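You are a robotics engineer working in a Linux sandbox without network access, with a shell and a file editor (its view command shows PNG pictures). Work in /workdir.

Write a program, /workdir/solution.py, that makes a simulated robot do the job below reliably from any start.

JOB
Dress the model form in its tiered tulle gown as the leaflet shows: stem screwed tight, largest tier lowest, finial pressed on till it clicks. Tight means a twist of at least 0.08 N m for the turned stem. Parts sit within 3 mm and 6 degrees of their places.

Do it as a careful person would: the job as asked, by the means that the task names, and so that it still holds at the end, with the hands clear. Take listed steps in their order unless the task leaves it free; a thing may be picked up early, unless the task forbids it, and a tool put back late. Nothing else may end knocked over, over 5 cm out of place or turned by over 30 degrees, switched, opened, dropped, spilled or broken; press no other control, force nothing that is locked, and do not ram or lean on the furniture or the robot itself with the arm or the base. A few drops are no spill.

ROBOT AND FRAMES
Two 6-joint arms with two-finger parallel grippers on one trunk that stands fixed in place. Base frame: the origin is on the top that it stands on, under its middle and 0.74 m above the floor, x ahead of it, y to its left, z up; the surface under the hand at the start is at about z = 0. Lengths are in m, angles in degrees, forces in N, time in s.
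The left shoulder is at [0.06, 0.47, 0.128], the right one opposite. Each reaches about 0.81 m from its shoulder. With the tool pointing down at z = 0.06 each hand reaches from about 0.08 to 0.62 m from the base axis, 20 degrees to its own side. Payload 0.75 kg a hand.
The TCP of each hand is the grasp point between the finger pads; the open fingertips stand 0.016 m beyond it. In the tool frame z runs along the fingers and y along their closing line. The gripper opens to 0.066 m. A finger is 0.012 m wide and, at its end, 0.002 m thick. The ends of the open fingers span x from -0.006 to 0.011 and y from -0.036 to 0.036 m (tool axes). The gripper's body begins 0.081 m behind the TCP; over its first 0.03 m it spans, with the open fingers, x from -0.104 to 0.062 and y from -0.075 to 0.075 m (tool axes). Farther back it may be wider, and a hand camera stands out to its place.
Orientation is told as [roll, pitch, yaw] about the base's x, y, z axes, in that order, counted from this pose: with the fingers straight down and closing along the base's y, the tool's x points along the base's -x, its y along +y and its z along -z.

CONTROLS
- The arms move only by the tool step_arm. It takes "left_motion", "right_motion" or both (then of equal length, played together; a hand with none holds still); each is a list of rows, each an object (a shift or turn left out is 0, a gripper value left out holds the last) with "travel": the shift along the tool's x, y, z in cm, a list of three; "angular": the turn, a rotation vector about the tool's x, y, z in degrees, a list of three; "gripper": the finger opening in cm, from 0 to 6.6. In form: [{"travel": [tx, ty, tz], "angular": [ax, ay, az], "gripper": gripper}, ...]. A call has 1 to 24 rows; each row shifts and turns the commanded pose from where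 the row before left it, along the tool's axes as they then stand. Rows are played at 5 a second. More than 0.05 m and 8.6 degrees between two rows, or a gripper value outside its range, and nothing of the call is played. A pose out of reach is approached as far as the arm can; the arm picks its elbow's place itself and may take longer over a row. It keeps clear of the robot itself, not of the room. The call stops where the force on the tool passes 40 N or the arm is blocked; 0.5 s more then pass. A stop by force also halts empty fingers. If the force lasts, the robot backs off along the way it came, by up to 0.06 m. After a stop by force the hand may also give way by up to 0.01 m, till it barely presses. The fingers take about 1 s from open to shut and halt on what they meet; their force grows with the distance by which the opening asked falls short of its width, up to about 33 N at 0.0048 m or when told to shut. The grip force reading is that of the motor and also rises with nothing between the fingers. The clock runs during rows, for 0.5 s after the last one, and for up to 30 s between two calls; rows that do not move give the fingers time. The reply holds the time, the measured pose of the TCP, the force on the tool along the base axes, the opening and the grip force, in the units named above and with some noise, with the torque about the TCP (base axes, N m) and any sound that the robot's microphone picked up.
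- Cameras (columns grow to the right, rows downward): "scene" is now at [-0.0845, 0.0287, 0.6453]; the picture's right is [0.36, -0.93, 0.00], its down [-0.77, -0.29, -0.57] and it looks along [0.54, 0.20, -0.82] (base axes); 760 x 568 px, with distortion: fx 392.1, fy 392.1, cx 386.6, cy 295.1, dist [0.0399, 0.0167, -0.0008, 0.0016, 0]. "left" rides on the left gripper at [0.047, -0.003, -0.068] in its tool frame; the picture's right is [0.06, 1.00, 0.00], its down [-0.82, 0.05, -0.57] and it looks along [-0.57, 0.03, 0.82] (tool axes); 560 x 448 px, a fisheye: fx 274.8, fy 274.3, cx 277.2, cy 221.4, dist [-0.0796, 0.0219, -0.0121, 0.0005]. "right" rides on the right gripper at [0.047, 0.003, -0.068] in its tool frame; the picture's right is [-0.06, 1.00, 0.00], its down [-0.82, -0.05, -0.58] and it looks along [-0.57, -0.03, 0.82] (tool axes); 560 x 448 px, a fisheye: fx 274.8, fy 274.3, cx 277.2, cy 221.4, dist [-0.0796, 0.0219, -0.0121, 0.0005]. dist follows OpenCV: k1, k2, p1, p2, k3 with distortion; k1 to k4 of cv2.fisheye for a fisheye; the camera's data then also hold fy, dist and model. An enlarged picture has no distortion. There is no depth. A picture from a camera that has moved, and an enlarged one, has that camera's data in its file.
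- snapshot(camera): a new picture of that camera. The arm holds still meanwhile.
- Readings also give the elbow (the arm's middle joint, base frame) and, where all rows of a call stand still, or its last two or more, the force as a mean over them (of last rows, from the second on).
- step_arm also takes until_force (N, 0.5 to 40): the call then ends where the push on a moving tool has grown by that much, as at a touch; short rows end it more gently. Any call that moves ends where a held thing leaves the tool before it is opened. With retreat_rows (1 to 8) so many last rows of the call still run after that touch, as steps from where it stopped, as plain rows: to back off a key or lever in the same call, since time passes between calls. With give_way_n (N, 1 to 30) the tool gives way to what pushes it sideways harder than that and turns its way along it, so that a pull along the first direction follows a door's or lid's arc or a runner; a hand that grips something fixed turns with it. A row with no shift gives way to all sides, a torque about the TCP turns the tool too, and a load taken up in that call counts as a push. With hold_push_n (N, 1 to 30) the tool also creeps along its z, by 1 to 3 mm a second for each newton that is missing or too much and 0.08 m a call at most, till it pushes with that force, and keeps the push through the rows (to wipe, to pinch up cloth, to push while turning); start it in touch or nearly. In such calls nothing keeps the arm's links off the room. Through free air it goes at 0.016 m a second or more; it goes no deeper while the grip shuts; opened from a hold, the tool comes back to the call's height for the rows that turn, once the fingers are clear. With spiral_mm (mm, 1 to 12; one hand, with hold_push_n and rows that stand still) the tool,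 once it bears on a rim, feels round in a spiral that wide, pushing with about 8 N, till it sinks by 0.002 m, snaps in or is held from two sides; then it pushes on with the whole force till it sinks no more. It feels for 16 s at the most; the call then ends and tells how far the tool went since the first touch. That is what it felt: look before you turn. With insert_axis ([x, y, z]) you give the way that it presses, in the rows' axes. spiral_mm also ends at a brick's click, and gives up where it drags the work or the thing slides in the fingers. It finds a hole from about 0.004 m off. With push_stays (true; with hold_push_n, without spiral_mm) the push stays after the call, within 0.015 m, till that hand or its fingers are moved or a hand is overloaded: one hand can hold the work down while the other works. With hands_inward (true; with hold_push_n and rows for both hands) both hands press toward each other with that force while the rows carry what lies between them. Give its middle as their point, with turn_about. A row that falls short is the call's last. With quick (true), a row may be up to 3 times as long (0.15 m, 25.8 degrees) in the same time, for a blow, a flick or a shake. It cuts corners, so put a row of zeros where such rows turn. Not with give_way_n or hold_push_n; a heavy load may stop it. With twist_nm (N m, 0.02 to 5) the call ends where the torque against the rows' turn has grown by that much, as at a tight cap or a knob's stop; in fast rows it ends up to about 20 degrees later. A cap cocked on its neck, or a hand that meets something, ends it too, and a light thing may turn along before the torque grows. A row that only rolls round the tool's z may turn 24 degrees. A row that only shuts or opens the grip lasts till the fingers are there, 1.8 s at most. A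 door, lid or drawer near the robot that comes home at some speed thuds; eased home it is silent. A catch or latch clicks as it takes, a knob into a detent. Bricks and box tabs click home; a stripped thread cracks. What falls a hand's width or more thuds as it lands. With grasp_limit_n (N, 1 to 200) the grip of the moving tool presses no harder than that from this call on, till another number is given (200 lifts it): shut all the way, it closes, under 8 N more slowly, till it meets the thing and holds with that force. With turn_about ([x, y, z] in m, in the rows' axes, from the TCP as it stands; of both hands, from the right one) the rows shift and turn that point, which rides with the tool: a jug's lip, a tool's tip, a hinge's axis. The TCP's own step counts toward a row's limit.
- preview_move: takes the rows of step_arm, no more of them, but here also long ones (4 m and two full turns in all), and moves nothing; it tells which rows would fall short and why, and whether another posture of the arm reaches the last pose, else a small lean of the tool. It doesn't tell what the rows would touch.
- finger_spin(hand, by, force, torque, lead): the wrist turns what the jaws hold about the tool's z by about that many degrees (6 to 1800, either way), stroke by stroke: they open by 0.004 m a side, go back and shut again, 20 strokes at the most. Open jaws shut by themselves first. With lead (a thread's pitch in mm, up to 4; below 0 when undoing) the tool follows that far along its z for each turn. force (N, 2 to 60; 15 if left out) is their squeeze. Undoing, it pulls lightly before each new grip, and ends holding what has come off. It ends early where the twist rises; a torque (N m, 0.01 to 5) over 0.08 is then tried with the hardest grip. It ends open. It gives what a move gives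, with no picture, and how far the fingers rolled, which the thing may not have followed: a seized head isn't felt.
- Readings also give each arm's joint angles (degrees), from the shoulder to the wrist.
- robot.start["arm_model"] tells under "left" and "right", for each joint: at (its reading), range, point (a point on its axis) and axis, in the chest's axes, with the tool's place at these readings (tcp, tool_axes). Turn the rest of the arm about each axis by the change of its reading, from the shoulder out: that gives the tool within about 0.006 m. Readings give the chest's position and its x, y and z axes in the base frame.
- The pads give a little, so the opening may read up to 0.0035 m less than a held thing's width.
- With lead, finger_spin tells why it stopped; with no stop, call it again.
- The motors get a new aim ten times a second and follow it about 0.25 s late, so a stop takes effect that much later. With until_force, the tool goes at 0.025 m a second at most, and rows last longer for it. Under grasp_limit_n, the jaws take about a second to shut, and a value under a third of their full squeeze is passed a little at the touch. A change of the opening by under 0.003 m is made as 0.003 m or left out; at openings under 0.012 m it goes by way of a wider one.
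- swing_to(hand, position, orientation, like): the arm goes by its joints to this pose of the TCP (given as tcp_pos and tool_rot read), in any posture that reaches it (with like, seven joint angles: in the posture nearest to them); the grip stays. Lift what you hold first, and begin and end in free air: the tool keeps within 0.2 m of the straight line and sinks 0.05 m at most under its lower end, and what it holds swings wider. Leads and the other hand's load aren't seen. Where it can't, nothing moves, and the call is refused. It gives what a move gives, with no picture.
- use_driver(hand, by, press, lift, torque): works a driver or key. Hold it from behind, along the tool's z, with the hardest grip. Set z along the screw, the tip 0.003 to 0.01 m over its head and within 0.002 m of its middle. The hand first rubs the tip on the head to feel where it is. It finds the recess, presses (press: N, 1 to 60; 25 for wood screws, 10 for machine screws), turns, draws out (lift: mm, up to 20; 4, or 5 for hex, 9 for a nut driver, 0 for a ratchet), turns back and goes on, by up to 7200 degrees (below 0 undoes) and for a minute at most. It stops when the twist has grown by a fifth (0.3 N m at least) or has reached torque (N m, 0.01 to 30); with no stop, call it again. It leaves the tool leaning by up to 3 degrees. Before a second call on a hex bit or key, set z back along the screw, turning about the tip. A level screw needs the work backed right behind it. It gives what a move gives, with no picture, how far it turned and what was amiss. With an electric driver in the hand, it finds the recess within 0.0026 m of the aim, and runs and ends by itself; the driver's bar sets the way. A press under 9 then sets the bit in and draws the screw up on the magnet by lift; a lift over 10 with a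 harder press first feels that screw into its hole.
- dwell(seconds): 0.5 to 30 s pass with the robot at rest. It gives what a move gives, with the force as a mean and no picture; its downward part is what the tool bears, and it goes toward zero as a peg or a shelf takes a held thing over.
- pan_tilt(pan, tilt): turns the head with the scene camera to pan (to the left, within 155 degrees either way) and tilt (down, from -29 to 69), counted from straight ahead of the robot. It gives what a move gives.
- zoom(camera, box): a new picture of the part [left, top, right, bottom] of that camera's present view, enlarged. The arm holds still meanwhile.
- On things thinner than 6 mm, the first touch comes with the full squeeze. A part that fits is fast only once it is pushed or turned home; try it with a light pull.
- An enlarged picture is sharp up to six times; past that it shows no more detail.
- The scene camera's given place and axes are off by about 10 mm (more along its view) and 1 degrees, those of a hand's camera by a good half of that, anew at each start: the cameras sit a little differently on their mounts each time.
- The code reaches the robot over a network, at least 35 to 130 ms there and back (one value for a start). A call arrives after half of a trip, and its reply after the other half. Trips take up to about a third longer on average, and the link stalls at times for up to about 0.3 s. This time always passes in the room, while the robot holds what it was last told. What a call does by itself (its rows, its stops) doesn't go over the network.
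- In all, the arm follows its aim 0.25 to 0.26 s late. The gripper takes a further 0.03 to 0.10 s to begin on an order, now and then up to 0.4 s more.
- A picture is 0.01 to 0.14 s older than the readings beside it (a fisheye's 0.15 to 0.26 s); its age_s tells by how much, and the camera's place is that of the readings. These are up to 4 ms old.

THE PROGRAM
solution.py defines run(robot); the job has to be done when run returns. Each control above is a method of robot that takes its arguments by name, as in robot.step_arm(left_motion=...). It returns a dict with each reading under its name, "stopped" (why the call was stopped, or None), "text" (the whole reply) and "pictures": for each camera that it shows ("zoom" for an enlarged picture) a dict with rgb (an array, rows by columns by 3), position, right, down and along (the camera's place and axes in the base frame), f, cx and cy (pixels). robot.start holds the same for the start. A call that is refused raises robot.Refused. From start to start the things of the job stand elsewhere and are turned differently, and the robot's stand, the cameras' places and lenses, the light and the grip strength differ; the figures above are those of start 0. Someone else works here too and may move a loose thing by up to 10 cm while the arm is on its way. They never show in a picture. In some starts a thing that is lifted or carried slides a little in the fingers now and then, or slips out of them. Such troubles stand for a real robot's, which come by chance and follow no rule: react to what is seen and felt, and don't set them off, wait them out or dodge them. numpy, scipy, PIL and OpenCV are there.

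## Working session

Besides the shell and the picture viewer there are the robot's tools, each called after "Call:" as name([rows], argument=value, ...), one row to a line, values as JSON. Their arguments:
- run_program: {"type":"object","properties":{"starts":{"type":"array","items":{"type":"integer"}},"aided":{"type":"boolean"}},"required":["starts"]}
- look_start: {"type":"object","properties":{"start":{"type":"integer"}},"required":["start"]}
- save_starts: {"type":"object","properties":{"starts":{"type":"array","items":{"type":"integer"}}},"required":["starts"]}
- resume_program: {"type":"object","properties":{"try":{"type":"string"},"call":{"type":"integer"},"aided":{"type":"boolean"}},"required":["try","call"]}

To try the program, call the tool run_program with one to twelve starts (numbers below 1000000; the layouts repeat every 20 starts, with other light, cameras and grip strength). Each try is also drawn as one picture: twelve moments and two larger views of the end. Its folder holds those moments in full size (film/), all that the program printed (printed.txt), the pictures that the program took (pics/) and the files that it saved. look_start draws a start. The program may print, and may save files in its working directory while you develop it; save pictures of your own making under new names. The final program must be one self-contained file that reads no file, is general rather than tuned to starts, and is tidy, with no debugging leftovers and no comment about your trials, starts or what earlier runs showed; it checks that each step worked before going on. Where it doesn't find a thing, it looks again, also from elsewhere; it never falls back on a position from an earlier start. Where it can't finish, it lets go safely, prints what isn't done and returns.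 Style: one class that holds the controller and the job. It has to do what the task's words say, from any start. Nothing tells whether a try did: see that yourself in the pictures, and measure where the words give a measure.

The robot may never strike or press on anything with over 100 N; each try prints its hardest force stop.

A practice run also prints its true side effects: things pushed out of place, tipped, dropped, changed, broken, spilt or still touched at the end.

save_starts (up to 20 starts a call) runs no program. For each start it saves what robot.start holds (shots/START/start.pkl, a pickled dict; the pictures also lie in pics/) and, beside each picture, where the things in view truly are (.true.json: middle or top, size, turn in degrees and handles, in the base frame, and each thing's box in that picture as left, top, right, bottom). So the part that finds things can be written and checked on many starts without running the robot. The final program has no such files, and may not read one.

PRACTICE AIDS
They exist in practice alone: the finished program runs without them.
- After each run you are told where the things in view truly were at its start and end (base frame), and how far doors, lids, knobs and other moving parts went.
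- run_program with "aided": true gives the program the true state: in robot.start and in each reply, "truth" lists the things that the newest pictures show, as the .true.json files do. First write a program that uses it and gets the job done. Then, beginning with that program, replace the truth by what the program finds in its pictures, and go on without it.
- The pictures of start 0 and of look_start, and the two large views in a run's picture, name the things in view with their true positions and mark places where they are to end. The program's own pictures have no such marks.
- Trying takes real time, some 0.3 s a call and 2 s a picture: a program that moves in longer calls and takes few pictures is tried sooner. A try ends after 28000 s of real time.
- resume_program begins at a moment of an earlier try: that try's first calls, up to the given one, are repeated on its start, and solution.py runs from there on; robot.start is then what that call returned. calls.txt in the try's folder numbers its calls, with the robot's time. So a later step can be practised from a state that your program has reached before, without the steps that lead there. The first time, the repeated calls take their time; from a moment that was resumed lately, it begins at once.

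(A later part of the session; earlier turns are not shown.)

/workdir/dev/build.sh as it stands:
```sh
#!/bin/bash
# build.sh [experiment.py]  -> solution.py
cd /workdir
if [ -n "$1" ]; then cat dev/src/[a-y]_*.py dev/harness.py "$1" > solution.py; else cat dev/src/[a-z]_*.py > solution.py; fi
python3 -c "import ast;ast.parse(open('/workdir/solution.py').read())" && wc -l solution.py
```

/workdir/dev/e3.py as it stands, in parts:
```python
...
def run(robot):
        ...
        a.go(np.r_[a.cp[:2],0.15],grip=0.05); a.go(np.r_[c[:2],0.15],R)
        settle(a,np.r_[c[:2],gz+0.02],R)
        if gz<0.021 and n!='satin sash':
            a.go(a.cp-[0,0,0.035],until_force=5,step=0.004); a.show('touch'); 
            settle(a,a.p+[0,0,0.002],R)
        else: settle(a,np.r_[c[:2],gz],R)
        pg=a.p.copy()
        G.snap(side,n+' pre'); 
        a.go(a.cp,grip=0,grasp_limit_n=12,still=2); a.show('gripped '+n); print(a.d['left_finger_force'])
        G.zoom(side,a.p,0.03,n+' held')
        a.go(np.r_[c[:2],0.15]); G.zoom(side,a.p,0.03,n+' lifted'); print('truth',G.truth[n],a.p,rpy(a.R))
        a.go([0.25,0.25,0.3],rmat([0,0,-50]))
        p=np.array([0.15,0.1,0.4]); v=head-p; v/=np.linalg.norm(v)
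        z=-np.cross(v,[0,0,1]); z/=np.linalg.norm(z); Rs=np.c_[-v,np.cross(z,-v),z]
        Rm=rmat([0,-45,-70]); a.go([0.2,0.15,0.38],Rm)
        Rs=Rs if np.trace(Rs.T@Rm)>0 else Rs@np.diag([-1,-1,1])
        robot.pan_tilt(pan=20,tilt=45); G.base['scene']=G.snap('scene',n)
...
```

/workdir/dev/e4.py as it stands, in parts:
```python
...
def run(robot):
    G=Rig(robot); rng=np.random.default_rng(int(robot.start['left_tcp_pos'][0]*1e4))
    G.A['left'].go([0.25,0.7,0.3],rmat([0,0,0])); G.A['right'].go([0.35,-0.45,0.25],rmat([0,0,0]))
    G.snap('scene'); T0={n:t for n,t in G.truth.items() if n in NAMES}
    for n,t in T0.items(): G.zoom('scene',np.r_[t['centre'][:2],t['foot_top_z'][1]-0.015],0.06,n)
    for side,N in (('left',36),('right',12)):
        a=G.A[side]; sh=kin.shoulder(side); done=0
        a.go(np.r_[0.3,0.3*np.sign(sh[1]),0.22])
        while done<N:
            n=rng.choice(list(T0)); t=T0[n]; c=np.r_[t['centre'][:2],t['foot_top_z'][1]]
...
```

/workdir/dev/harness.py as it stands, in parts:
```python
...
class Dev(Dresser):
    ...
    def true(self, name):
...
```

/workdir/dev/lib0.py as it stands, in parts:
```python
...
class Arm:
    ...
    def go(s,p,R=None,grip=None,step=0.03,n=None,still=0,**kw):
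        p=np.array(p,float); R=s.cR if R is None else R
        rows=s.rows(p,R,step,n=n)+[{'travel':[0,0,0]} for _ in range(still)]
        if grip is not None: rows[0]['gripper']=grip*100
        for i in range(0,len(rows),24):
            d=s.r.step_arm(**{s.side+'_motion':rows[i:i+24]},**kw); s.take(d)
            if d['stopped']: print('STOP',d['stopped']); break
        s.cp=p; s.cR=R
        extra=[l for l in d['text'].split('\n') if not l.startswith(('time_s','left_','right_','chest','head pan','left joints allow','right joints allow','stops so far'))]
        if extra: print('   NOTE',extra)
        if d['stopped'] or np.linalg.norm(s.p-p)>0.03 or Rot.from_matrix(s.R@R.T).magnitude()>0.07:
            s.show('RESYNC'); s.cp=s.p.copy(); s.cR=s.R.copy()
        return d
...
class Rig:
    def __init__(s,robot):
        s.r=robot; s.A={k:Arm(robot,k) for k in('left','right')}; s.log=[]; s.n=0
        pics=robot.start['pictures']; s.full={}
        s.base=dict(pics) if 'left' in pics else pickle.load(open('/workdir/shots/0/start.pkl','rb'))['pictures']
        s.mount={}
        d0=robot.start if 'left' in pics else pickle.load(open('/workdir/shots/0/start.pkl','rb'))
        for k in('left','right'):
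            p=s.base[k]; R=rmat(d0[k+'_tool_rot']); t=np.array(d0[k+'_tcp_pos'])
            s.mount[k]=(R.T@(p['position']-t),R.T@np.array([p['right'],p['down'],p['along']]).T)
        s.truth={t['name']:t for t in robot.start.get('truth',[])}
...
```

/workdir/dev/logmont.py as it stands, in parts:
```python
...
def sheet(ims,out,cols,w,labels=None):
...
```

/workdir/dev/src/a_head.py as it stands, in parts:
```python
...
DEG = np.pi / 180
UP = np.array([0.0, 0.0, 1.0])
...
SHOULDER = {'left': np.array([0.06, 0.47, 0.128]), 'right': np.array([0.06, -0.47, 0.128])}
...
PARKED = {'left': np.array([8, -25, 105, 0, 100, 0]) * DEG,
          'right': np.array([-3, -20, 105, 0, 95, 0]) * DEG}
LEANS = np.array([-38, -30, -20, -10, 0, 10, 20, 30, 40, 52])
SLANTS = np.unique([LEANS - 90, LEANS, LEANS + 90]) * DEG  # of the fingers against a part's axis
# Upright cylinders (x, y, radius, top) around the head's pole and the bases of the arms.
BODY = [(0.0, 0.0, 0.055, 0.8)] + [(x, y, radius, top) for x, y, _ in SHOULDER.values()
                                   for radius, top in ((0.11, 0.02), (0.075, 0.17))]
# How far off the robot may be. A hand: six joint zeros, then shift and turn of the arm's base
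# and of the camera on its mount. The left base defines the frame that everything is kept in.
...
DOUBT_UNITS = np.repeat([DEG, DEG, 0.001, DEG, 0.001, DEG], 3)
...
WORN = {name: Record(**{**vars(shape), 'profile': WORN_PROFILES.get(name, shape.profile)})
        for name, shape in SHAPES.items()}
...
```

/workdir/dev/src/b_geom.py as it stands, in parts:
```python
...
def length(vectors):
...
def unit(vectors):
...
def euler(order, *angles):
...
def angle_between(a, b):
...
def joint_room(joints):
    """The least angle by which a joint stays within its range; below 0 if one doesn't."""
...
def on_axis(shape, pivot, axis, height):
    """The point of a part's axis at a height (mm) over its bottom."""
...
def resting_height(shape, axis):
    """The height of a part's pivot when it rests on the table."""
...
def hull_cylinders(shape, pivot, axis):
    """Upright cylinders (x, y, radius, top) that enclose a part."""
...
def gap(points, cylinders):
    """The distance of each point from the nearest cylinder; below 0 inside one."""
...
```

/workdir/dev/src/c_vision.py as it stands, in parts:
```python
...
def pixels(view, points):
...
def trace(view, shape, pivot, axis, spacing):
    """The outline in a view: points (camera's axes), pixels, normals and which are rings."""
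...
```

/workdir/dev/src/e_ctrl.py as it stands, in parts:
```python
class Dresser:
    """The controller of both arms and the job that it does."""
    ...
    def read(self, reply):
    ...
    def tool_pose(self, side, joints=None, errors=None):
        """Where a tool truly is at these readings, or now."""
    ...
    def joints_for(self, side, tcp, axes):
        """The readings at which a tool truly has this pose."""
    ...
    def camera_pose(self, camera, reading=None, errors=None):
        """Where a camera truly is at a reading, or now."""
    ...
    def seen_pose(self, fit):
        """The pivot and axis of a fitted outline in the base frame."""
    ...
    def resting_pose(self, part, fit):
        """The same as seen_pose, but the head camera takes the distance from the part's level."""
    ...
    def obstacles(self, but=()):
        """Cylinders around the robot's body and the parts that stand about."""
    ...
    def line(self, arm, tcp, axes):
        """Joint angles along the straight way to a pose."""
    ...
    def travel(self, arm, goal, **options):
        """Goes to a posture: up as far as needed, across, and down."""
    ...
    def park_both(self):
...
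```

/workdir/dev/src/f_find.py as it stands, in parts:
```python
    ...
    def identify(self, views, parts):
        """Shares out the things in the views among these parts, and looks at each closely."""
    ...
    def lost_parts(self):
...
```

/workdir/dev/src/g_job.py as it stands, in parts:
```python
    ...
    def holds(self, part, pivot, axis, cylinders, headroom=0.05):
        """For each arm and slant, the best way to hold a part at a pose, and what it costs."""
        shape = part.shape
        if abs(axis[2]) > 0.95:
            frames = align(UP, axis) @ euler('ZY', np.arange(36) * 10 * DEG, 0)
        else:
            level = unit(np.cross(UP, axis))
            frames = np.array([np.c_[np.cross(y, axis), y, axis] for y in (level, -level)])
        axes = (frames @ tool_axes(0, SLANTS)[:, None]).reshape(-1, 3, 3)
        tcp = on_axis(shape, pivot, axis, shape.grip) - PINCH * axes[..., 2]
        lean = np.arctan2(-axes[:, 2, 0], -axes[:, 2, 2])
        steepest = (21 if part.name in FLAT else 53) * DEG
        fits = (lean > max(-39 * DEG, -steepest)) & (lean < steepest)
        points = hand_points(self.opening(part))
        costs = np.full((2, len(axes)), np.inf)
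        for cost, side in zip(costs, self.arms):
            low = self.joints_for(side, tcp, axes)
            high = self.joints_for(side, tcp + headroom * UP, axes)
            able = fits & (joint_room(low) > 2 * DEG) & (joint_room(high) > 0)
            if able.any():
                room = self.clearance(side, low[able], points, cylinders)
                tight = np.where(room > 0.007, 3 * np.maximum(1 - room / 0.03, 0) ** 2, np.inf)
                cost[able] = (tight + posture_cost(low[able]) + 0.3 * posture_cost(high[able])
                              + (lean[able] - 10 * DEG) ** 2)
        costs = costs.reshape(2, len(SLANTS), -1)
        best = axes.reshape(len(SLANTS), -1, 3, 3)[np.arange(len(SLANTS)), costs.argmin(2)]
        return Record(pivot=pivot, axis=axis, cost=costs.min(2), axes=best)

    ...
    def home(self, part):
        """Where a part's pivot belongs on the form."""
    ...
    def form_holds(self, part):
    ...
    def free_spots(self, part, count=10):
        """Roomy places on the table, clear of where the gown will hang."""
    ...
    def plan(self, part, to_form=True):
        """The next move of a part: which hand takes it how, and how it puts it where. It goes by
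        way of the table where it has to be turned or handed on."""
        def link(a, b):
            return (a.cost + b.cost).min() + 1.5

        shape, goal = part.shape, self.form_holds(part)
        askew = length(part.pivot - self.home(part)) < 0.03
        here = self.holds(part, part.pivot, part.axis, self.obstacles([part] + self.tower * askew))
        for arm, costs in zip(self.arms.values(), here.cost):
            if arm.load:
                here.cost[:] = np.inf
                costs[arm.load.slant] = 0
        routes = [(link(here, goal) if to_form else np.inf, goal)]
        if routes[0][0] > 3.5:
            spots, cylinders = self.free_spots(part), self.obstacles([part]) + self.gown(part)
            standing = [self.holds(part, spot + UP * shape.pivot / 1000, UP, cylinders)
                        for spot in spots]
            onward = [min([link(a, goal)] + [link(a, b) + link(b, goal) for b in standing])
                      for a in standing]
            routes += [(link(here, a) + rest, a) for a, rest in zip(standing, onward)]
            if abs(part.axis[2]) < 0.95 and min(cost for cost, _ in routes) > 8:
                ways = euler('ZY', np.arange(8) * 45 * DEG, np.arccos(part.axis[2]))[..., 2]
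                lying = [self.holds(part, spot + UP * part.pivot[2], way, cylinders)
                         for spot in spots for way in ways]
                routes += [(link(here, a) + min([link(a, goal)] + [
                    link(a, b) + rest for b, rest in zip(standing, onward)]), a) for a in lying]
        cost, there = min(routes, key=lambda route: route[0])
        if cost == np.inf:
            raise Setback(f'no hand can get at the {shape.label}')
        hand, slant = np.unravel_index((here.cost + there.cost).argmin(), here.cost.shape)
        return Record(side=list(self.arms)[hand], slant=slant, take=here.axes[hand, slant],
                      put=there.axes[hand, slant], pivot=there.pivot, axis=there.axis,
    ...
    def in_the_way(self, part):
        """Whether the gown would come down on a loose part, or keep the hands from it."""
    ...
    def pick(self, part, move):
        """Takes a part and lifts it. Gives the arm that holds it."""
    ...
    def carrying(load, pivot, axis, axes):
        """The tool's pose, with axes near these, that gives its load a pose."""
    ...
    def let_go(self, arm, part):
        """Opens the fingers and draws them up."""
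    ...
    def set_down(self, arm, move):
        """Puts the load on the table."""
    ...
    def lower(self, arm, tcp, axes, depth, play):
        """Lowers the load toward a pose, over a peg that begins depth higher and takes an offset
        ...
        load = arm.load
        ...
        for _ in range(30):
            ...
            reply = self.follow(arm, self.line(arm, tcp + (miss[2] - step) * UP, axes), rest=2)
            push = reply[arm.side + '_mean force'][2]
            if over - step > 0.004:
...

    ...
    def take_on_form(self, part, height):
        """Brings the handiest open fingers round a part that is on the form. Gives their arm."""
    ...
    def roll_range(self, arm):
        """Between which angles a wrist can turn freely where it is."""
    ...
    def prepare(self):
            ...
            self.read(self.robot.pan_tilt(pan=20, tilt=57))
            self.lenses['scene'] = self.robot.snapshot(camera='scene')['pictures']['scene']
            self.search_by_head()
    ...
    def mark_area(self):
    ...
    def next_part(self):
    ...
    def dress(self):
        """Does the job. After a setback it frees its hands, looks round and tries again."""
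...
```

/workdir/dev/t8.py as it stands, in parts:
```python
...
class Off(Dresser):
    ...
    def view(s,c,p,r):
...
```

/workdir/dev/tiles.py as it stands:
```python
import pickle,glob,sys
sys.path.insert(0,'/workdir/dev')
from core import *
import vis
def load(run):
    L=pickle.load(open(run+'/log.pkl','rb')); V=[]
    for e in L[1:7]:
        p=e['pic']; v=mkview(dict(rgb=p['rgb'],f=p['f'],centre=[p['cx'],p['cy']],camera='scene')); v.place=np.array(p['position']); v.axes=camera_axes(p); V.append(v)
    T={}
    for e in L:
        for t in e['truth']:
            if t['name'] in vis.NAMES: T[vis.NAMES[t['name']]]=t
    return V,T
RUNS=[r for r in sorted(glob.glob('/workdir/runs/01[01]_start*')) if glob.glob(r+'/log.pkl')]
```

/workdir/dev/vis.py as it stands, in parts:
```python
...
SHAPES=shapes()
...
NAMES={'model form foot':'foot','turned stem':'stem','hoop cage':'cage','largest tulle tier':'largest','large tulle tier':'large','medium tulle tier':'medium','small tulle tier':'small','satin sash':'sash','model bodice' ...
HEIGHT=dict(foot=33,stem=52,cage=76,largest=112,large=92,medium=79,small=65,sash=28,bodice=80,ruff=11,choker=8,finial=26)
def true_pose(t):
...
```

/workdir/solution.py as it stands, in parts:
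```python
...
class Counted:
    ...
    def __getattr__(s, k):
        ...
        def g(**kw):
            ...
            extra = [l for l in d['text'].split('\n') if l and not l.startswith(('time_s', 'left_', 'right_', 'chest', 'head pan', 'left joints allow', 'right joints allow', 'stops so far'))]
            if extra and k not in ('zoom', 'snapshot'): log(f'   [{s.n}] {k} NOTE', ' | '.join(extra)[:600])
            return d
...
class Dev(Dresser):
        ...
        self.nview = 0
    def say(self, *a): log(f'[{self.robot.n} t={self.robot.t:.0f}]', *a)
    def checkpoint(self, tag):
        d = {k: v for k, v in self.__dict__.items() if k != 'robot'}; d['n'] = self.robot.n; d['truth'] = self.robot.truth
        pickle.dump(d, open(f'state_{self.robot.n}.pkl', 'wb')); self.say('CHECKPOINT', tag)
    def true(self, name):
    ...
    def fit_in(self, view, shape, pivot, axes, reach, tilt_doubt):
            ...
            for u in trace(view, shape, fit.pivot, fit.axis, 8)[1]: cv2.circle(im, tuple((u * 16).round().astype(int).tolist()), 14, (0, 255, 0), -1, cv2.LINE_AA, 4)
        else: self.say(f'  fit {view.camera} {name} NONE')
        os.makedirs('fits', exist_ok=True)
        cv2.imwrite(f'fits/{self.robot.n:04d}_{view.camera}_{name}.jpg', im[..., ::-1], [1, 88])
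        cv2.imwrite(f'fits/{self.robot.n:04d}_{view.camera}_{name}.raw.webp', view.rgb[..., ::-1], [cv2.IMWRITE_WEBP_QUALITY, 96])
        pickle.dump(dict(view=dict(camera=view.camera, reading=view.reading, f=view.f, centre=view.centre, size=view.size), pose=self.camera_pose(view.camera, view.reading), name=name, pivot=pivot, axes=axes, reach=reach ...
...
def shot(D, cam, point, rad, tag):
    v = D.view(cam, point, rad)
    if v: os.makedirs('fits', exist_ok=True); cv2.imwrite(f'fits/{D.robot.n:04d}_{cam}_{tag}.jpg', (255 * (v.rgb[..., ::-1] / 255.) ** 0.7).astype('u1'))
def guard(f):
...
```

```bash
cd /workdir/dev; cat > t13.py <<'E'
# offline planner check
import sys,json,pickle,time
from core import *
import vis
class Fake:
    class Refused(Exception): pass
    def __init__(s,start): s.start=start
class Sim(Dresser):
    def follow(s,arm,path,**kw):
        arm.joints=arm.aim=np.array(path[-1]); s.worst=min(s.worst,joint_room(np.array(path)).min())
        if 'grip' in kw: arm.width=kw['grip']
        return {}
    def settle(s,arm,tcp,axes,*a,**k): s.follow(arm,s.line(arm,tcp,axes))
    def squeeze(s,arm,o,f=200): arm.width=o
    def sight(s,*a,**k): return Record()
    def note(s,*a): pass
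    def check_load(s,arm): arm.width=arm.load.part.shape.width/1000
def truth(L):
    T={}
    for c in ('left','right','scene'):
        d=json.load(open(f'/workdir/shots/{L}/pics/000_{c}.true.json')); d=d if isinstance(d,list) else d['things']
        for t in d:
            if t['name'] in vis.NAMES: T[vis.NAMES[t['name']]]=t
    return T
def setup(L):
    D=Sim(Fake(pickle.load(open(f'/workdir/shots/{L}/start.pkl','rb')))); T=truth(L); D.worst=9
    if len(T)<12:
        import tiles
        T={**tiles.load([r for r in tiles.RUNS if r.endswith(str(20+L))][0])[1],**T}
    for n,p in D.parts.items():
        b,a=vis.true_pose(T[n]); c=np.array(T[n]['centre'])
        if a[2]>.99: a=UP
        p.pivot,p.axis,p.lost=c+a*(p.shape.pivot/1000-vis.HEIGHT[n]/2000),a,False
    D.mark_area()
    for a in D.arms.values(): a.calibrated=True; a.joints=a.aim=PARKED[a.side]
    D.tower=[D.parts['foot']]
    return D
def lean(ax): return np.degrees(np.arctan2(-ax[2,0],-ax[2,2])).round()
def simulate(L):
    D=setup(L); out=[]; t0=time.process_time()
    try:
        while len(D.tower)<12:
            D.park_both(); part=D.next_part()
            for o in list(D.parts.values())[len(D.tower)+1:]:
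                if len(D.tower)>1 and D.in_the_way(o):
                    m=D.plan(o,to_form=False); out.append(f'CLEAR:{o.name}'); D.set_down(D.pick(o,m),m)
            txt=part.name[:3]
            out.append(txt)
            for i in range(5):
                m=D.plan(part); arm=D.pick(part,m); out[-1]+=f'.{m.side[0].upper()}{lean(m.take):.0f}'+(f'>{lean(m.put):.0f}' if lean(m.put)!=lean(m.take) else '')
                if m.final: break
                D.set_down(arm,m)
            tcp,axes=D.carrying(arm.load,D.home(part),UP,m.put)
            D.travel(arm,D.joints_for(arm.side,tcp+(part.shape.slide+part.shape.mouth+30)/1000*UP,axes)); D.settle(arm,tcp,axes); D.let_go(arm,part)
            if part.name=='stem':
                arm=D.take_on_form(part,26); r=np.degrees(D.roll_range(arm)); out[-1]+=f'({arm.side[0]}{r[1]-r[0]:.0f})'; D.let_go(arm,part)
            if part.name=='finial': arm=D.take_on_form(part,17); D.let_go(arm,part)
            D.tower.append(part)
        D.park_both()
    except Setback as e: out.append(f'!!! {e}')
    print(L,f'{time.process_time()-t0:.0f}s room{np.degrees(D.worst):.0f}',' '.join(out),flush=True)
if __name__=='__main__':
    for L in eval(sys.argv[1]): simulate(L)
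E
export OMP_NUM_THREADS=1; (python3 t13.py 'range(10)' > /tmp/a.txt 2>&1 &  python3 t13.py 'range(10,20)' > /tmp/b.txt 2>&1; wait); cat /tmp/a.txt /tmp/b.txt
```

```text
Traceback (most recent call last):
  File "/workdir/dev/t13.py", line 63, in <module>
    for L in eval(sys.argv[1]): simulate(L)
                                ~~~~~~~~^^^
  File "/workdir/dev/t13.py", line 50, in simulate
    m=D.plan(part); arm=D.pick(part,m); out[-1]+=f'.{m.side[0].upper()}{lean(m.take):.0f}'+(f'>{lean(m.put):.0f}' if lean(m.put)!=lean(m.take) else '')
  File "<string>", line 1165, in plan
TypeError: can't multiply sequence by non-int of type 'numpy.bool'
Traceback (most recent call last):
  File "/workdir/dev/t13.py", line 63, in <module>
    for L in eval(sys.argv[1]): simulate(L)
                                ~~~~~~~~^^^
  File "/workdir/dev/t13.py", line 50, in simulate
    m=D.plan(part); arm=D.pick(part,m); out[-1]+=f'.{m.side[0].upper()}{lean(m.take):.0f}'+(f'>{lean(m.put):.0f}' if lean(m.put)!=lean(m.take) else '')
  File "<string>", line 1165, in plan
TypeError: can't multiply sequence by non-int of type 'numpy.bool'
```

```bash
cd /workdir/dev; python3 - <<'E'
def sub(f,a,b):
    s=open(f).read(); assert s.count(a)==1,(f,a,s.count(a)); open(f,'w').write(s.replace(a,b))
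sub('src/g_job.py',"""        askew = length(part.pivot - self.home(part)) < 0.03
        here = self.holds(part, part.pivot, part.axis, self.obstacles([part] + self.tower * askew))
""","""        below = self.tower if length(part.pivot - self.home(part)) < 0.03 else []
        here = self.holds(part, part.pivot, part.axis, self.obstacles([part, *below]))
""")
E
export OMP_NUM_THREADS=1; (python3 t13.py 'range(10)' > /tmp/a.txt 2>&1 &  python3 t13.py 'range(10,20)' > /tmp/b.txt 2>&1; wait); cat /tmp/a.txt /tmp/b.txt
```

```text
0 4s room-1 ste.L-0.L-38>52.L0(l280) cag.R30 lar.L10 lar.L10 med.R30 sma.L10 sas.L10 bod.L10 ruf.L-0 cho.L-0 fin.L-10.L-38>52
1 4s room-1 ste.L-0.L-38>52.L0(l280) cag.L10 lar.L10 lar.L10 med.R30 sma.L10 sas.L20 bod.L20 ruf.L10 cho.L-20 fin.L-0.L-38>52
2 4s room-2 ste.L-0.L52>-38.L0(l280) CLEAR:choker cag.L20 lar.L10 lar.L10 med.R40 sma.L20 sas.L-20 bod.L10 ruf.L-10 cho.L10 fin.L0.L-38>52
3 4s room4 ste.L10.L52>-38.L0(l280) CLEAR:choker cag.R20 lar.L10 lar.L10 med.R30 sma.R30 sas.L-0 bod.L10 ruf.L10 cho.L10 fin.L10.L-38>52
4 2s room0 ste.L-38>52.L0(l280) cag.L10 lar.L10 lar.L10 med.R30 sma.L20 sas.L10 bod.L20 ruf.L10 cho.L10 fin.L-38>52
5 4s room-1 ste.L0.L-38>52.L0(l280) cag.L20 lar.L10 lar.L10 med.R20.L10 sma.L30 sas.L10 bod.L10 ruf.L-0 cho.L20 fin.L-38>52
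6 4s room-1 ste.L-0.L-38>52.L0(l280) cag.R20 lar.L10 lar.L10 med.R30 sma.L20 sas.L-10 bod.L10 ruf.L10 cho.L20 fin.L-10.L-38>52
7 4s room-2 ste.L-10.L-38>52.L0(r280) cag.R10 lar.L10 lar.L10 med.R10 sma.L20 sas.L10 bod.L20 ruf.L-10.L20 cho.L20 fin.L-0.L-38>52
8 4s room-1 ste.L0.L-38>52.L-0(l280) cag.L-0 lar.L10 lar.L10 med.L30 sma.L10 sas.L-0 bod.L-0 ruf.L-10 cho.L-10 fin.L-30.L-38>52
9 4s room-0 ste.L0.L52>-38.L0(l280) cag.R20 lar.L10 lar.L10 med.R20 sma.L20 sas.L10 bod.L20 ruf.L20 cho.R-0.L20 fin.L-10.L-38>52
10 5s room-2 ste.L-20.L-38>52.L0(l280) cag.L30 lar.L10 lar.L10 med.R30 sma.L20 sas.L10 bod.L10 ruf.L10 cho.L20 fin.L-10.L-38>52
11 4s room-2 ste.L-10.L52>-38.L0(l280) CLEAR:small cag.L10 lar.L10 lar.L10 med.L30 sma.L10 sas.L20 bod.L10 ruf.L-10 cho.L10 fin.L-10.L-38>52
12 3s room-0 ste.L52>-38.L0(l280) cag.L10 lar.L10 lar.L10 med.R20 sma.L20 sas.L-20 bod !!! no hand can get at the bodice
13 2s room-2 ste.L-38>52.L0(l280) cag.L30 lar.L10 lar.L10 med.R30 sma.L20 sas.L-0 bod.L-0 ruf.L-10 cho.L-20 fin.L-38>52
14 4s room-1 ste.L-0.L-38>52.L0(l280) CLEAR:small cag.L20 lar.L10 lar.L10 med.R30 sma.L10 sas.L10 bod.L10 ruf.L-10 cho.L10 fin.L-38>52
15 4s room-1 ste.L20.L52>-38.L0(l280) cag.L20 lar.L10 lar.L10 med.R30 sma.L10 sas.L10 bod.L10 ruf.L10 cho.L-20 fin.L-20.L-38>52
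16 1s room516 ste !!! no hand can get at the turned stem
17 4s room-3 ste.L52>-38.L0(l280) CLEAR:choker cag.R20 lar.L10 lar.L10 med.R20 sma.L20 sas.L-30 bod.L10 ruf.L10 cho.L10 fin.L-20.L-38>52
18 4s room-2 ste.L0.L52>-38.L0(l280) cag.R20 lar.L10 lar.L10 med.R30 sma.L10 sas.L-0 bod.L20 ruf.L20 cho.L10 fin.L-10.L-38>52
19 5s room0 ste.L-0.L-38>52.L-0(l280) CLEAR:small cag.L30 lar.L10 lar.L10 med.R30 sma.L10 sas.L10 bod.L-20 ruf.L10 cho.L20 fin.L10.L-38>52
```

```bash
cd /workdir/dev; cat > q.py <<'E'
from t13 import *
for L,n in ((16,'stem'),(12,'bodice')):
    D=setup(L); p=D.parts[n]; print(p.pivot,p.axis,truth(L)[n])
    print({o.name:round(float(gap(p.pivot[None],hull_cylinders(o.shape,o.pivot,o.axis))[0]),3) for o in D.parts.values()})
    h=D.holds(p,p.pivot,p.axis,D.obstacles([p])); print(np.degrees(SLANTS)); print(h.cost.round(1)); print(D.form_holds(p).cost.round(1)); print(D.free_spots(p))
E
python3 q.py
```

```text
[0.158 0.365 0.014] [-0.866 -0.5    0.   ] {'name': 'turned stem', 'centre': [0.158, 0.365, 0.014], 'size': [0.028, 0.027, 0.052], 'yaw': -60.0, 'tilt': 90, 'foot_top_z': [0.0, 0.027], 'box': [261, 284, 276, 310]}
{'foot': 0.278, 'stem': 0.012, 'cage': 0.452, 'largest': 0.202, 'large': 0.23, 'medium': 0.514, 'small': 0.366, 'sash': 0.094, 'bodice': 0.148, 'ruff': 0.107, 'choker': 0.336, 'finial': 0.151}
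[-128. -120. -110. -100.  -90.  -80.  -70.  -60.  -50.  -38.  -30.  -20.  -10.    0.   10.   20.   30.   40.   52.   60.   70.   80.   90.  100.  110.  120.  130.  142.]
[[inf inf inf inf inf inf inf inf inf inf inf inf inf inf inf inf inf inf inf inf inf inf inf inf inf inf inf inf]
 [inf inf inf inf inf inf inf inf inf inf inf inf inf inf inf inf inf inf inf inf inf inf inf inf inf inf inf inf]]
[[inf inf inf inf inf inf inf inf inf inf inf inf inf  0. inf inf inf inf inf inf inf inf inf inf inf inf inf inf]
 [inf inf inf inf inf inf inf inf inf inf inf inf inf inf inf inf inf inf inf inf inf inf inf inf inf inf inf inf]]
[array([0.185, 0.315, 0.   ]), array([ 0.29 , -0.105,  0.   ]), array([0.17, 0.15, 0.  ]), array([0.17 , 0.255, 0.   ]), array([ 0.155, -0.015,  0.   ]), array([0.305, 0.285, 0.   ]), array([0.155, 0.06 , 0.   ]), array([0.245, 0.3  , 0.   ]), array([0.2  , 0.375, 0.   ]), array([0.335, 0.345, 0.   ])]
[0.265 0.574 0.004] [ 0.71   0.596 -0.375] {'name': 'model bodice', 'centre': [0.247, 0.559, 0.014], 'size': [0.052, 0.04, 0.08], 'yaw': 130.0, 'tilt': 112, 'foot_top_z': [-0.019, 0.047], 'box': [205, 263, 230, 287]}
{'foot': 0.51, 'stem': 0.324, 'cage': 0.544, 'largest': 0.088, 'large': 0.301, 'medium': 0.672, 'small': 0.477, 'sash': 0.22, 'bodice': -0.011, 'ruff': 0.351, 'choker': 0.461, 'finial': 0.408}
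[-128. -120. -110. -100.  -90.  -80.  -70.  -60.  -50.  -38.  -30.  -20.  -10.    0.   10.   20.   30.   40.   52.   60.   70.   80.   90.  100.  110.  120.  130.  142.]
[[inf 3.1 inf inf inf inf inf inf inf inf inf inf inf inf inf inf inf inf inf inf inf inf inf 1.3 0.7 0.4 0.5 inf]
 [inf inf inf inf inf inf inf inf inf inf inf inf inf inf inf inf inf inf inf inf inf inf inf inf inf inf inf inf]]
[[inf inf inf inf inf inf inf inf inf 1.6 1.4 1.7 inf inf inf 0.  0.1 0.3 0.5 inf inf inf inf inf inf inf inf inf]
 [inf inf inf inf inf inf inf inf inf 1.7 1.7 inf inf inf inf 0.6 0.1 0.3 0.5 inf inf inf inf inf inf inf inf inf]]
[array([0.275, 0.36 , 0.   ]), array([0.26, 0.42, 0.  ]), array([0.245, 0.495, 0.   ]), array([0.335, 0.345, 0.   ]), array([0.23 , 0.315, 0.   ]), array([0.29, 0.3 , 0.  ]), array([0.275, 0.555, 0.   ])]
```

View /workdir/shots/16/pics/000_scene.png

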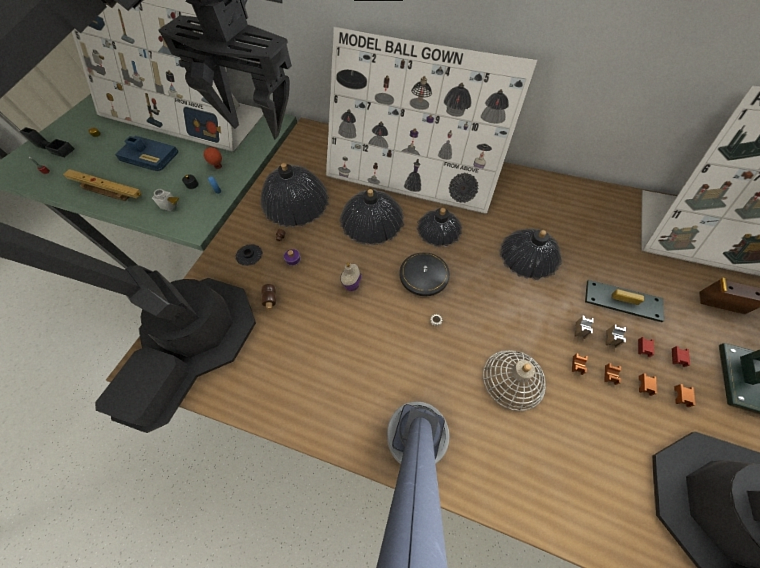

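```bash
cd /workdir/dev; cat > q.py <<'E'
import sys; sys.argv=['',0,0]
exec(open('t8.py').read())
from logmont import sheet
ims=[]
for r in ('36','32'):
    run=[x for x in RUNS if x.endswith(r)][0]; V,T=load(run); D=Off(V); D.identify(V,[D.parts['foot']]); D.identify(V,D.lost_parts())
    names=[n for n,p in D.parts.items() if p.mark is not None]
    A=np.array([D.parts[n].pivot for n in names]); B=np.array([T[n]['centre'] for n in names])
    a, b = A[:, :2] - A[:, :2].mean(0), B[:, :2] - B[:, :2].mean(0)
    th = np.arctan2((a[:, 0] * b[:, 1] - a[:, 1] * b[:, 0]).sum(), (a * b).sum()); R = np.array([[np.cos(th), -np.sin(th)], [np.sin(th), np.cos(th)]])
    print(np.degrees(th), (a@R.T-b)*1000)
    v=V[2]; pl,ax=D.camera_pose('scene',v.reading); im=(255*(v.rgb/255.)**.45).astype('u1').copy()
    for rad,z,col in ((.11,0,(255,0,0)),(.10,.02,(0,255,0)),(.075,.02,(255,255,0)),(.06,.079,(0,255,255)),(.05,.15,(255,0,255))):
        t=np.arange(90)*4*DEG; P=np.c_[.06+rad*np.cos(t),.47+rad*np.sin(t)]; P=np.c_[(P-B[:,:2].mean(0))@R+A[:,:2].mean(0),z+0*t]
        for u in pixels(v,(P-pl)@ax): cv2.circle(im,tuple(u.round().astype(int).tolist()),1,col,-1)
    ims.append(im)
sheet(ims,'/workdir/view/a.png',2,760)
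E
python3 q.py | grep -v '^ '
```

```text
0.8753762310642584 [[ 1.025 -0.148]
-0.9516217625831668 [[ 0.529 -0.73 ]
```

View /workdir/view/a.png

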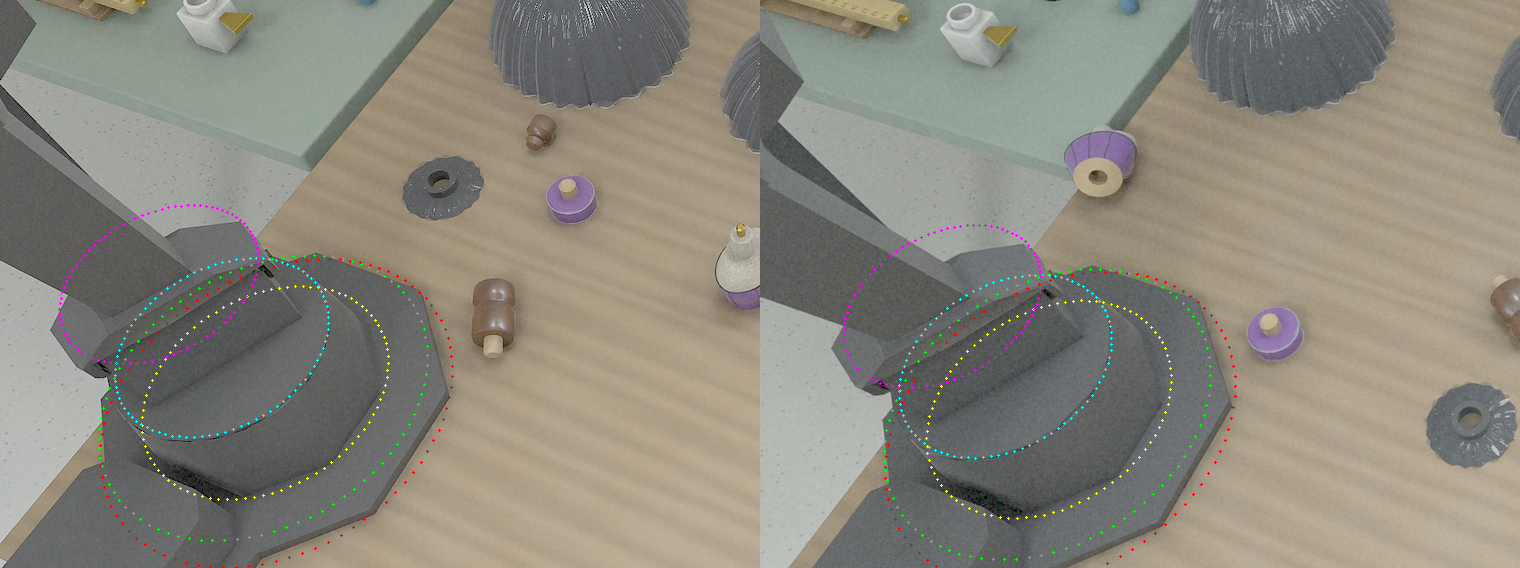

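```bash
cd /workdir/dev; python3 - <<'E'
import json
for L in (12,0,5):
    d=json.load(open(f'/workdir/shots/{L}/pics/000_scene.true.json')); d=d if isinstance(d,list) else d['things']
    print([(t['name'][:12],t.get('centre'),t.get('foot_top_z')) for t in d if t.get('centre',[0,0])[1]>0.56][:5])
def sub(f,a,b):
    s=open(f).read(); assert s.count(a)==1,(f,a,s.count(a)); open(f,'w').write(s.replace(a,b))
sub('src/a_head.py',"""BODY = [(0.0, 0.0, 0.055, 0.8)] + [(x, y, radius, top) for x, y, _ in SHOULDER.values()
                                   for radius, top in ((0.11, 0.02), (0.075, 0.17))]""",
"""BODY = [(0.0, 0.0, 0.055, 0.8)] + [
    (x, y, radius, top) for x, y, _ in SHOULDER.values()
    for radius, top in ((0.108, 0.01), (0.088, 0.035), (0.072, 0.08), (0.05, 0.17))]""")
sub('src/g_job.py',"""            level = unit(np.cross(UP, axis))
            frames = np.array([np.c_[np.cross(y, axis), y, axis] for y in (level, -level)])
""","""            level = unit(np.cross(UP, axis))
            rolls = np.array([0, 180, -12, 168, 12, 192]) * DEG
            frames = np.c_[np.cross(level, axis), level, axis] @ euler('ZY', rolls, 0)
""")
sub('src/g_job.py',"""                              + (lean[able] - 10 * DEG) ** 2)""","""                              + (lean[able] - 10 * DEG) ** 2 + 4 * abs(axes[able, 2, 1]))""")
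sub('src/g_job.py',"""                ways = euler('ZY', np.arange(8) * 45 * DEG, np.arccos(part.axis[2]))[..., 2]
                lying = [self.holds(part, spot + UP * part.pivot[2], way, cylinders)
""","""                tilt = max([tilt for tilt in shape.tilts if 0 < tilt <= 90], default=90)
                ways = euler('ZY', np.arange(8) * 45 * DEG, tilt * DEG)[..., 2]
                lying = [self.holds(part, spot + UP * resting_height(shape, way), way, cylinders)
""")
sub('src/a_head.py',"""LEANS = np.array([-38, -30, -20, -10, 0, 10, 20, 30, 40, 52])
SLANTS = np.unique([LEANS - 90, LEANS, LEANS + 90]) * DEG""","""LEANS = np.array([-38, -30, -20, -10, 0, 10, 20, 30, 40, 52])
SLANTS = np.unique([LEANS - 90, LEANS, LEANS + 90]) * DEG""")
E
export OMP_NUM_THREADS=1; (python3 t13.py 'range(10)' > /tmp/a.txt 2>&1 &  python3 t13.py 'range(10,20)' > /tmp/b.txt 2>&1; wait); cat /tmp/a.txt /tmp/b.txt | sed 's/ lar.L10 lar.L10//'
```

```text
[]
[]
[]
0 6s room-2 ste.L-10.L-38>52.L0(l280) cag.L20 med.L30 sma.L10 sas.L10 bod.L10 ruf.L-0 cho.L-0 fin.L-10.L-38>52
1 5s room-1 ste.L-38>52.L0(l280) cag.L-0 med.R30 sma.L-0 sas.L20 bod.L20 ruf.L10 cho.L-20 fin.L-0.L-38>52
2 5s room-2 ste.L-10.L-38>52.L0(l280) CLEAR:choker cag.L20 med.R40 sma.L10 sas.L-20 bod.L10 ruf.L-10 cho.L10 fin.L0.L-38>52
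3 5s room-1 ste.L20.R52>-38.L0(l280) CLEAR:choker cag.R20 med.R30 sma.L10 sas.L-0 bod.L10 ruf.L10 cho.L10 fin.L10.L-38>52
4 2s room-1 ste.L-38>52.L0(l280) cag.L10 med.R30 sma.L10 sas.L10 bod.L20 ruf.L10 cho.L10 fin.L-38>52
5 4s room0 ste.L0.L-38>52.L0(l280) cag.L10 med.L52 sma.L20 sas.L10 bod.L10 ruf.L-0 cho.L10 fin.L-38>52
6 5s room-1 ste.L-0.L-38>52.L0(l280) cag.R20 med.R30 sma.L-0 sas.L-10 bod.L10 ruf.L10 cho.L20 fin.L-10.L-38>52
7 5s room-2 ste.L-10.L-38>52.L0(r280) cag.R10 med.R10 sma.L20 sas.L10 bod.L20 ruf.L-10.L20 cho.L20 fin.L-0.L-38>52
8 5s room-2 ste.L0.L-38>52.L-0(l280) cag.L-10 med.L20 sma.L10 sas.L-0 bod.L-0 ruf.L-0 cho.L-10 fin.L-30.L-38>52
9 6s room-0 ste.L0.L52>-38.L0(l280) cag.L10 med.R20 sma.L10 sas.L10 bod.L20 ruf.L20 cho.R-0.L20 fin.L-10.L-38>52
10 6s room-2 ste.L-20.L-38>52.L0(l280) cag.L20 med.L30 sma.L-0 sas.L10 bod.L10 ruf.L10 cho.L20 fin.L-0.L-38>52
11 6s room-2 ste.L-10.L52>-38.L0(l280) CLEAR:small cag.L10 med.L20 sma.L10 sas.L20 bod.L10 ruf.L-0 cho.L10 fin.L-10.L-38>52
12 4s room-2 ste.L52>-38.L0(r280) cag.L10 med.R20 sma.L10 sas.L-20 bod.L-2>28.L-30>52 ruf.L20 cho.L20 fin.L-38>52
13 2s room-2 ste.L-38>52.L0(l280) cag.L20 med.R30 sma.L10 sas.L-0 bod.L10 ruf.L-0 cho.L-20 fin.L-38>52
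14 4s room-2 ste.L-0.R-38>52.L0(l280) CLEAR:small cag.L10 med.L30 sma.L10 sas.L10 bod.L10 ruf.L10 cho.L10 fin.L-38>52
15 5s room-2 ste.L20.L52>-38.L0(l280) cag.L10 med.R30 sma.L-0 sas.L10 bod.L10 ruf.L10 cho.L-20 fin.L10.L-38>52
16 6s room-2 ste.L-10.L-38>52.L0(l280) CLEAR:small cag.L20 med.R30 sma.L10 sas.L10 bod.L10 ruf.L10 cho.L-20 fin.L-0.L-38>52
17 5s room-3 ste.L52>-38.L0(l280) CLEAR:choker cag.L20 med.R20 sma.L-0 sas.L-30 bod.L10 ruf.L10 cho.L10 fin.L-10.L-38>52
18 5s room1 ste.L0.L52>-38.L0(l280) cag.L20 med.R30 sma.L-0 sas.L-0 bod.L20 ruf.L20 cho.L10 fin.L-0.L-38>52
19 6s room-1 ste.L-0.L-38>52.L-0(l280) CLEAR:small cag.R20 med.R30 sma.L10 sas.L10 bod.L10 ruf.L10 cho.L20 fin.L10.L-38>52
```

```bash
cd /workdir/dev; cp harness.py harness_old.py; cat > harness.py <<'E'


# ================================================================== DEV HARNESS
import pickle, time, sys, os, traceback, builtins
sys.path.insert(0, '/workdir/dev')
import vis
np.set_printoptions(precision=3, suppress=True, linewidth=200)
LOGF = None
def log(*a):
    global LOGF
    if LOGF is None: LOGF = open('dev.log', 'a')
    builtins.print(*a, file=LOGF, flush=True)
def mm(v): return np.round(np.asarray(v) * 1000, 1)
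class Counted:
    def __init__(s, robot, n=0):
        s.r = robot; s.n = n; s.start = robot.start; s.Refused = robot.Refused; s.truth = {}; s.t = 0; s.last = None
        s.take(robot.start)
    def take(s, d):
        for t in d.get('truth', []) or []:
            if t['name'] in vis.NAMES: s.truth[vis.NAMES[t['name']]] = dict(t, n=s.n)
        if 'time_s' in d: s.t = d['time_s']; s.last = d
    def __getattr__(s, k):
        f = getattr(s.r, k)
        def g(**kw):
            d = f(**kw); s.n += 1; s.take(d)
            extra = [l for l in d['text'].split('\n') if l and not l.startswith(('time_s', 'left_', 'right_', 'chest', 'head pan', 'left joints allow', 'right joints allow', 'stops so far'))]
            if extra and k not in ('zoom', 'snapshot'): log(f'   [{s.n}] {k} NOTE', ' | '.join(extra)[:400])
            return d
        return g
class Dev(Dresser):
    quiet = False
    def __init__(self, robot, state=None):
        if state:
            d = pickle.load(open(state, 'rb')); n = d.pop('n'); tr = d.pop('truth')
            super().__init__(Record(start=pickle.load(open('/workdir/shots/0/start.pkl', 'rb'))))
            self.__dict__.update(d)
            self.robot = Counted(robot, n); self.robot.truth = {**tr, **self.robot.truth}
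            if 'left_tcp_pos' in robot.start: self.read(robot.start)
            for p in self.parts.values(): p.shape = SHAPES[p.name]
        else:
            super().__init__(Counted(robot))
        globals()['print'] = lambda *a: (self.say('PRINT', *a), builtins.print(*a))
    def say(self, *a): log(f'[{self.robot.n} t={self.robot.t:.0f}]', *a)
    def checkpoint(self, tag):
        d = {k: v for k, v in self.__dict__.items() if k != 'robot'}; d['n'] = self.robot.n; d['truth'] = self.robot.truth
        os.makedirs('states', exist_ok=True)
        pickle.dump(d, open(f'states/{self.robot.n}.pkl', 'wb')); self.say('CHECKPOINT', tag)
    def step(self):
        self.read(self.robot.dwell(seconds=0.5)); self.checkpoint(self.next_part().name); return super().step()
    def guesses(self, views, part, tilt):
        self.quiet = True
        try: G = super().guesses(views, part, tilt)
        finally: self.quiet = False
        if G: self.say('  guesses', part.name, tilt, [(round(1000 * g.merit), mm(self.resting_pose(part, g.fit)[0]).round().tolist()) for g in sorted(G, key=lambda g: -g.merit)[:2]])
        return G
    def survey(self, camera, points, radius):
        V = super().survey(camera, points, radius); os.makedirs('fits', exist_ok=True)
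        for k, v in enumerate(V):
            tag = f'fits/{self.robot.n - len(V) + 1 + k:04d}_{camera}_survey'
            cv2.imwrite(tag + '.jpg', v.rgb[..., ::-1], [1, 93])
            pickle.dump(dict(view=dict(camera=v.camera, reading=v.reading, f=v.f, centre=v.centre, size=v.size), pose=(v.place, v.axes)), open(tag + '.pkl', 'wb'))
        return V
    def fit_in(self, view, shape, pivot, axes, reach, tilt_doubt):
        fit = super().fit_in(view, shape, pivot, axes, reach, tilt_doubt)
        if self.quiet: return fit
        name = [k for k, s in SHAPES.items() if s.label == shape.label][0]
        im = (255 * (view.rgb / 255.) ** 0.7).astype('u1')
        if fit:
            p, a = self.seen_pose(fit)
            self.say(f'  fit {view.camera} {name} r{1000*reach:.0f} pw {fit.power:.2f} at', mm(p), 'mv', mm(p - pivot), f'tilt {np.degrees(angle_between(a, UP)):.1f} dt {np.degrees(angle_between(a, np.array(axes)).min()):.1f}')
            for u in trace(view, shape, fit.pivot, fit.axis, 8)[1]: cv2.circle(im, tuple((u * 16).round().astype(int).tolist()), 14, (0, 255, 0), -1, cv2.LINE_AA, 4)
        else: self.say(f'  fit {view.camera} {name} NONE')
        os.makedirs('fits', exist_ok=True); tag = f'fits/{self.robot.n:04d}_{view.camera}_{name}'
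        cv2.imwrite(tag + '.jpg', im[..., ::-1], [1, 80])
        cv2.imwrite(tag + '.raw.webp', view.rgb[..., ::-1], [cv2.IMWRITE_WEBP_QUALITY, 92])
        pickle.dump(dict(view=dict(camera=view.camera, reading=view.reading, f=view.f, centre=view.centre, size=view.size), pose=self.camera_pose(view.camera, view.reading), name=name, worn=shape is WORN[name], pivot=pivot, axes=axes, reach=reach, tilt_doubt=tilt_doubt, fit=fit and vars(fit), truth=self.robot.truth.get(name)), open(tag + '.pkl', 'wb'))
        return fit
    def calibrate_arm(self, arm):
        super().calibrate_arm(arm)
        for c, e in self.errors.items(): self.say(' errors', c, np.round(e / DOUBT_UNITS, 1).tolist())
    def plan(self, part, *a, **k):
        m = super().plan(part, *a, **k); lean = lambda x: np.degrees(np.arctan2(-x[2, 0], -x[2, 2])).round()
        self.say('MOVE', part.name, m.side, 'from', mm(part.pivot).round(), 'FORM' if m.final else 'to', mm(m.pivot).round(), 'lean', lean(m.take), lean(m.put)); return m
    def pick(self, part, move):
        arm = super().pick(part, move); state(self, arm, 'picked'); return arm
    def settle(self, arm, tcp, axes, within=0.0006, point=np.zeros(3), tries=7):
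        n = self.robot.n; super().settle(arm, tcp, axes, within, point, tries); now, na = self.tool_pose(arm.side); e = now + na @ point - tcp - axes @ point
        if self.robot.n - n > 4: self.say('   settle', mm(within), self.robot.n - n, 'calls', mm(e))
    def lower(self, arm, tcp, axes, depth, play):
        rows = []; load = arm.load; mouth = on_axis(load.part.shape, load.pivot, load.axis, load.part.shape.mouth); res = 'exc'
        def follow(arm, path, **kw):
            r = Dresser.follow(self, arm, path, **kw); t, a = self.tool_pose(arm.side); x = mm(t + a @ mouth - tcp - axes @ mouth)
            rows.append(f"{x[0]},{x[1]},{x[2]}:{r[arm.side + '_mean force'][2]:.1f}"); return r
        self.follow = follow
        try: res = super().lower(arm, tcp, axes, depth, play)
        finally:
            del self.follow
            self.say('LOWER', load.part.name, 'left', mm(res) if isinstance(res, float) else res, ' '.join(rows))
        return res
    def roll(self, arm, angle):
        T = super().roll(arm, angle); self.rolls = getattr(self, 'rolls', []) + [f'{np.degrees(angle):.0f}:{T:.2f}']; return T
    def screw(self, part):
        self.rolls = []; self.read(self.robot.dwell(seconds=0.5)); self.checkpoint('screw')
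        try: return super().screw(part)
        finally: self.say('SCREW', ' '.join(self.rolls))
    def press(self, part):
        rows = []; self.read(self.robot.dwell(seconds=0.5)); self.checkpoint('press')
        def follow(arm, path, **kw):
            r = Dresser.follow(self, arm, path, **kw)
            if arm.width < 0.025: rows.append(f"{mm(self.tool_pose(arm.side)[0][2])}:{r.get(arm.side + '_mean force', [0, 0, 0])[2]:.0f}:w{mm(arm.width)}")
            return r
        self.follow = follow
        try: return super().press(part)
        finally: del self.follow; self.say('PRESS', ' '.join(rows))
    def put_on(self, part):
        super().put_on(part); self.say('DONE', part.name, mm(part.pivot), self.robot.truth.get(part.name, {}).get('centre'))
def state(D, arm, tag='', ref=None):
    tcp, axes = D.tool_pose(arm.side); r = D.robot.last; s = arm.side
    F = np.array(r.get(s + '_mean force', r[s + '_force'])); x = ''
    if arm.load: x = f'load {mm(on_axis(arm.load.part.shape, arm.load.pivot, arm.load.axis, arm.load.part.shape.grip))}'
    D.say(tag, x, 'F', F, 'w', mm(arm.width), 'ff', r[s + '_finger_force'])
def shot(D, cam, point, rad, tag):
    v = D.view(cam, point, rad)
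    if v: os.makedirs('fits', exist_ok=True); cv2.imwrite(f'fits/{D.robot.n:04d}_{cam}_{tag}.jpg', (255 * (v.rgb[..., ::-1] / 255.) ** 0.7).astype('u1'))
def guard(f):
    def g(robot):
        try: f(robot)
        except Exception: log(traceback.format_exc()); builtins.print(traceback.format_exc()[-500:])
    return g
E
cat > full.py <<'E'
@guard
def run(robot):
    D = Dev(robot); D.dress(); D.say('END cpu', round(time.process_time()))
E
cat > lg.sh <<'E'
#!/bin/bash
# lg.sh RUNPREFIX [pattern]
for d in /workdir/runs/$1*; do echo "== $(basename $d)"; grep -E "${2:-.}" $d/dev.log | sed 's/ t=[0-9]*//; s/\[ */[/g; s/ *\]/]/g' | cut -c1-${3:-420} | tr -s ' '; done
E
./build.sh dev/full.py
```

```text
1667 solution.py
```

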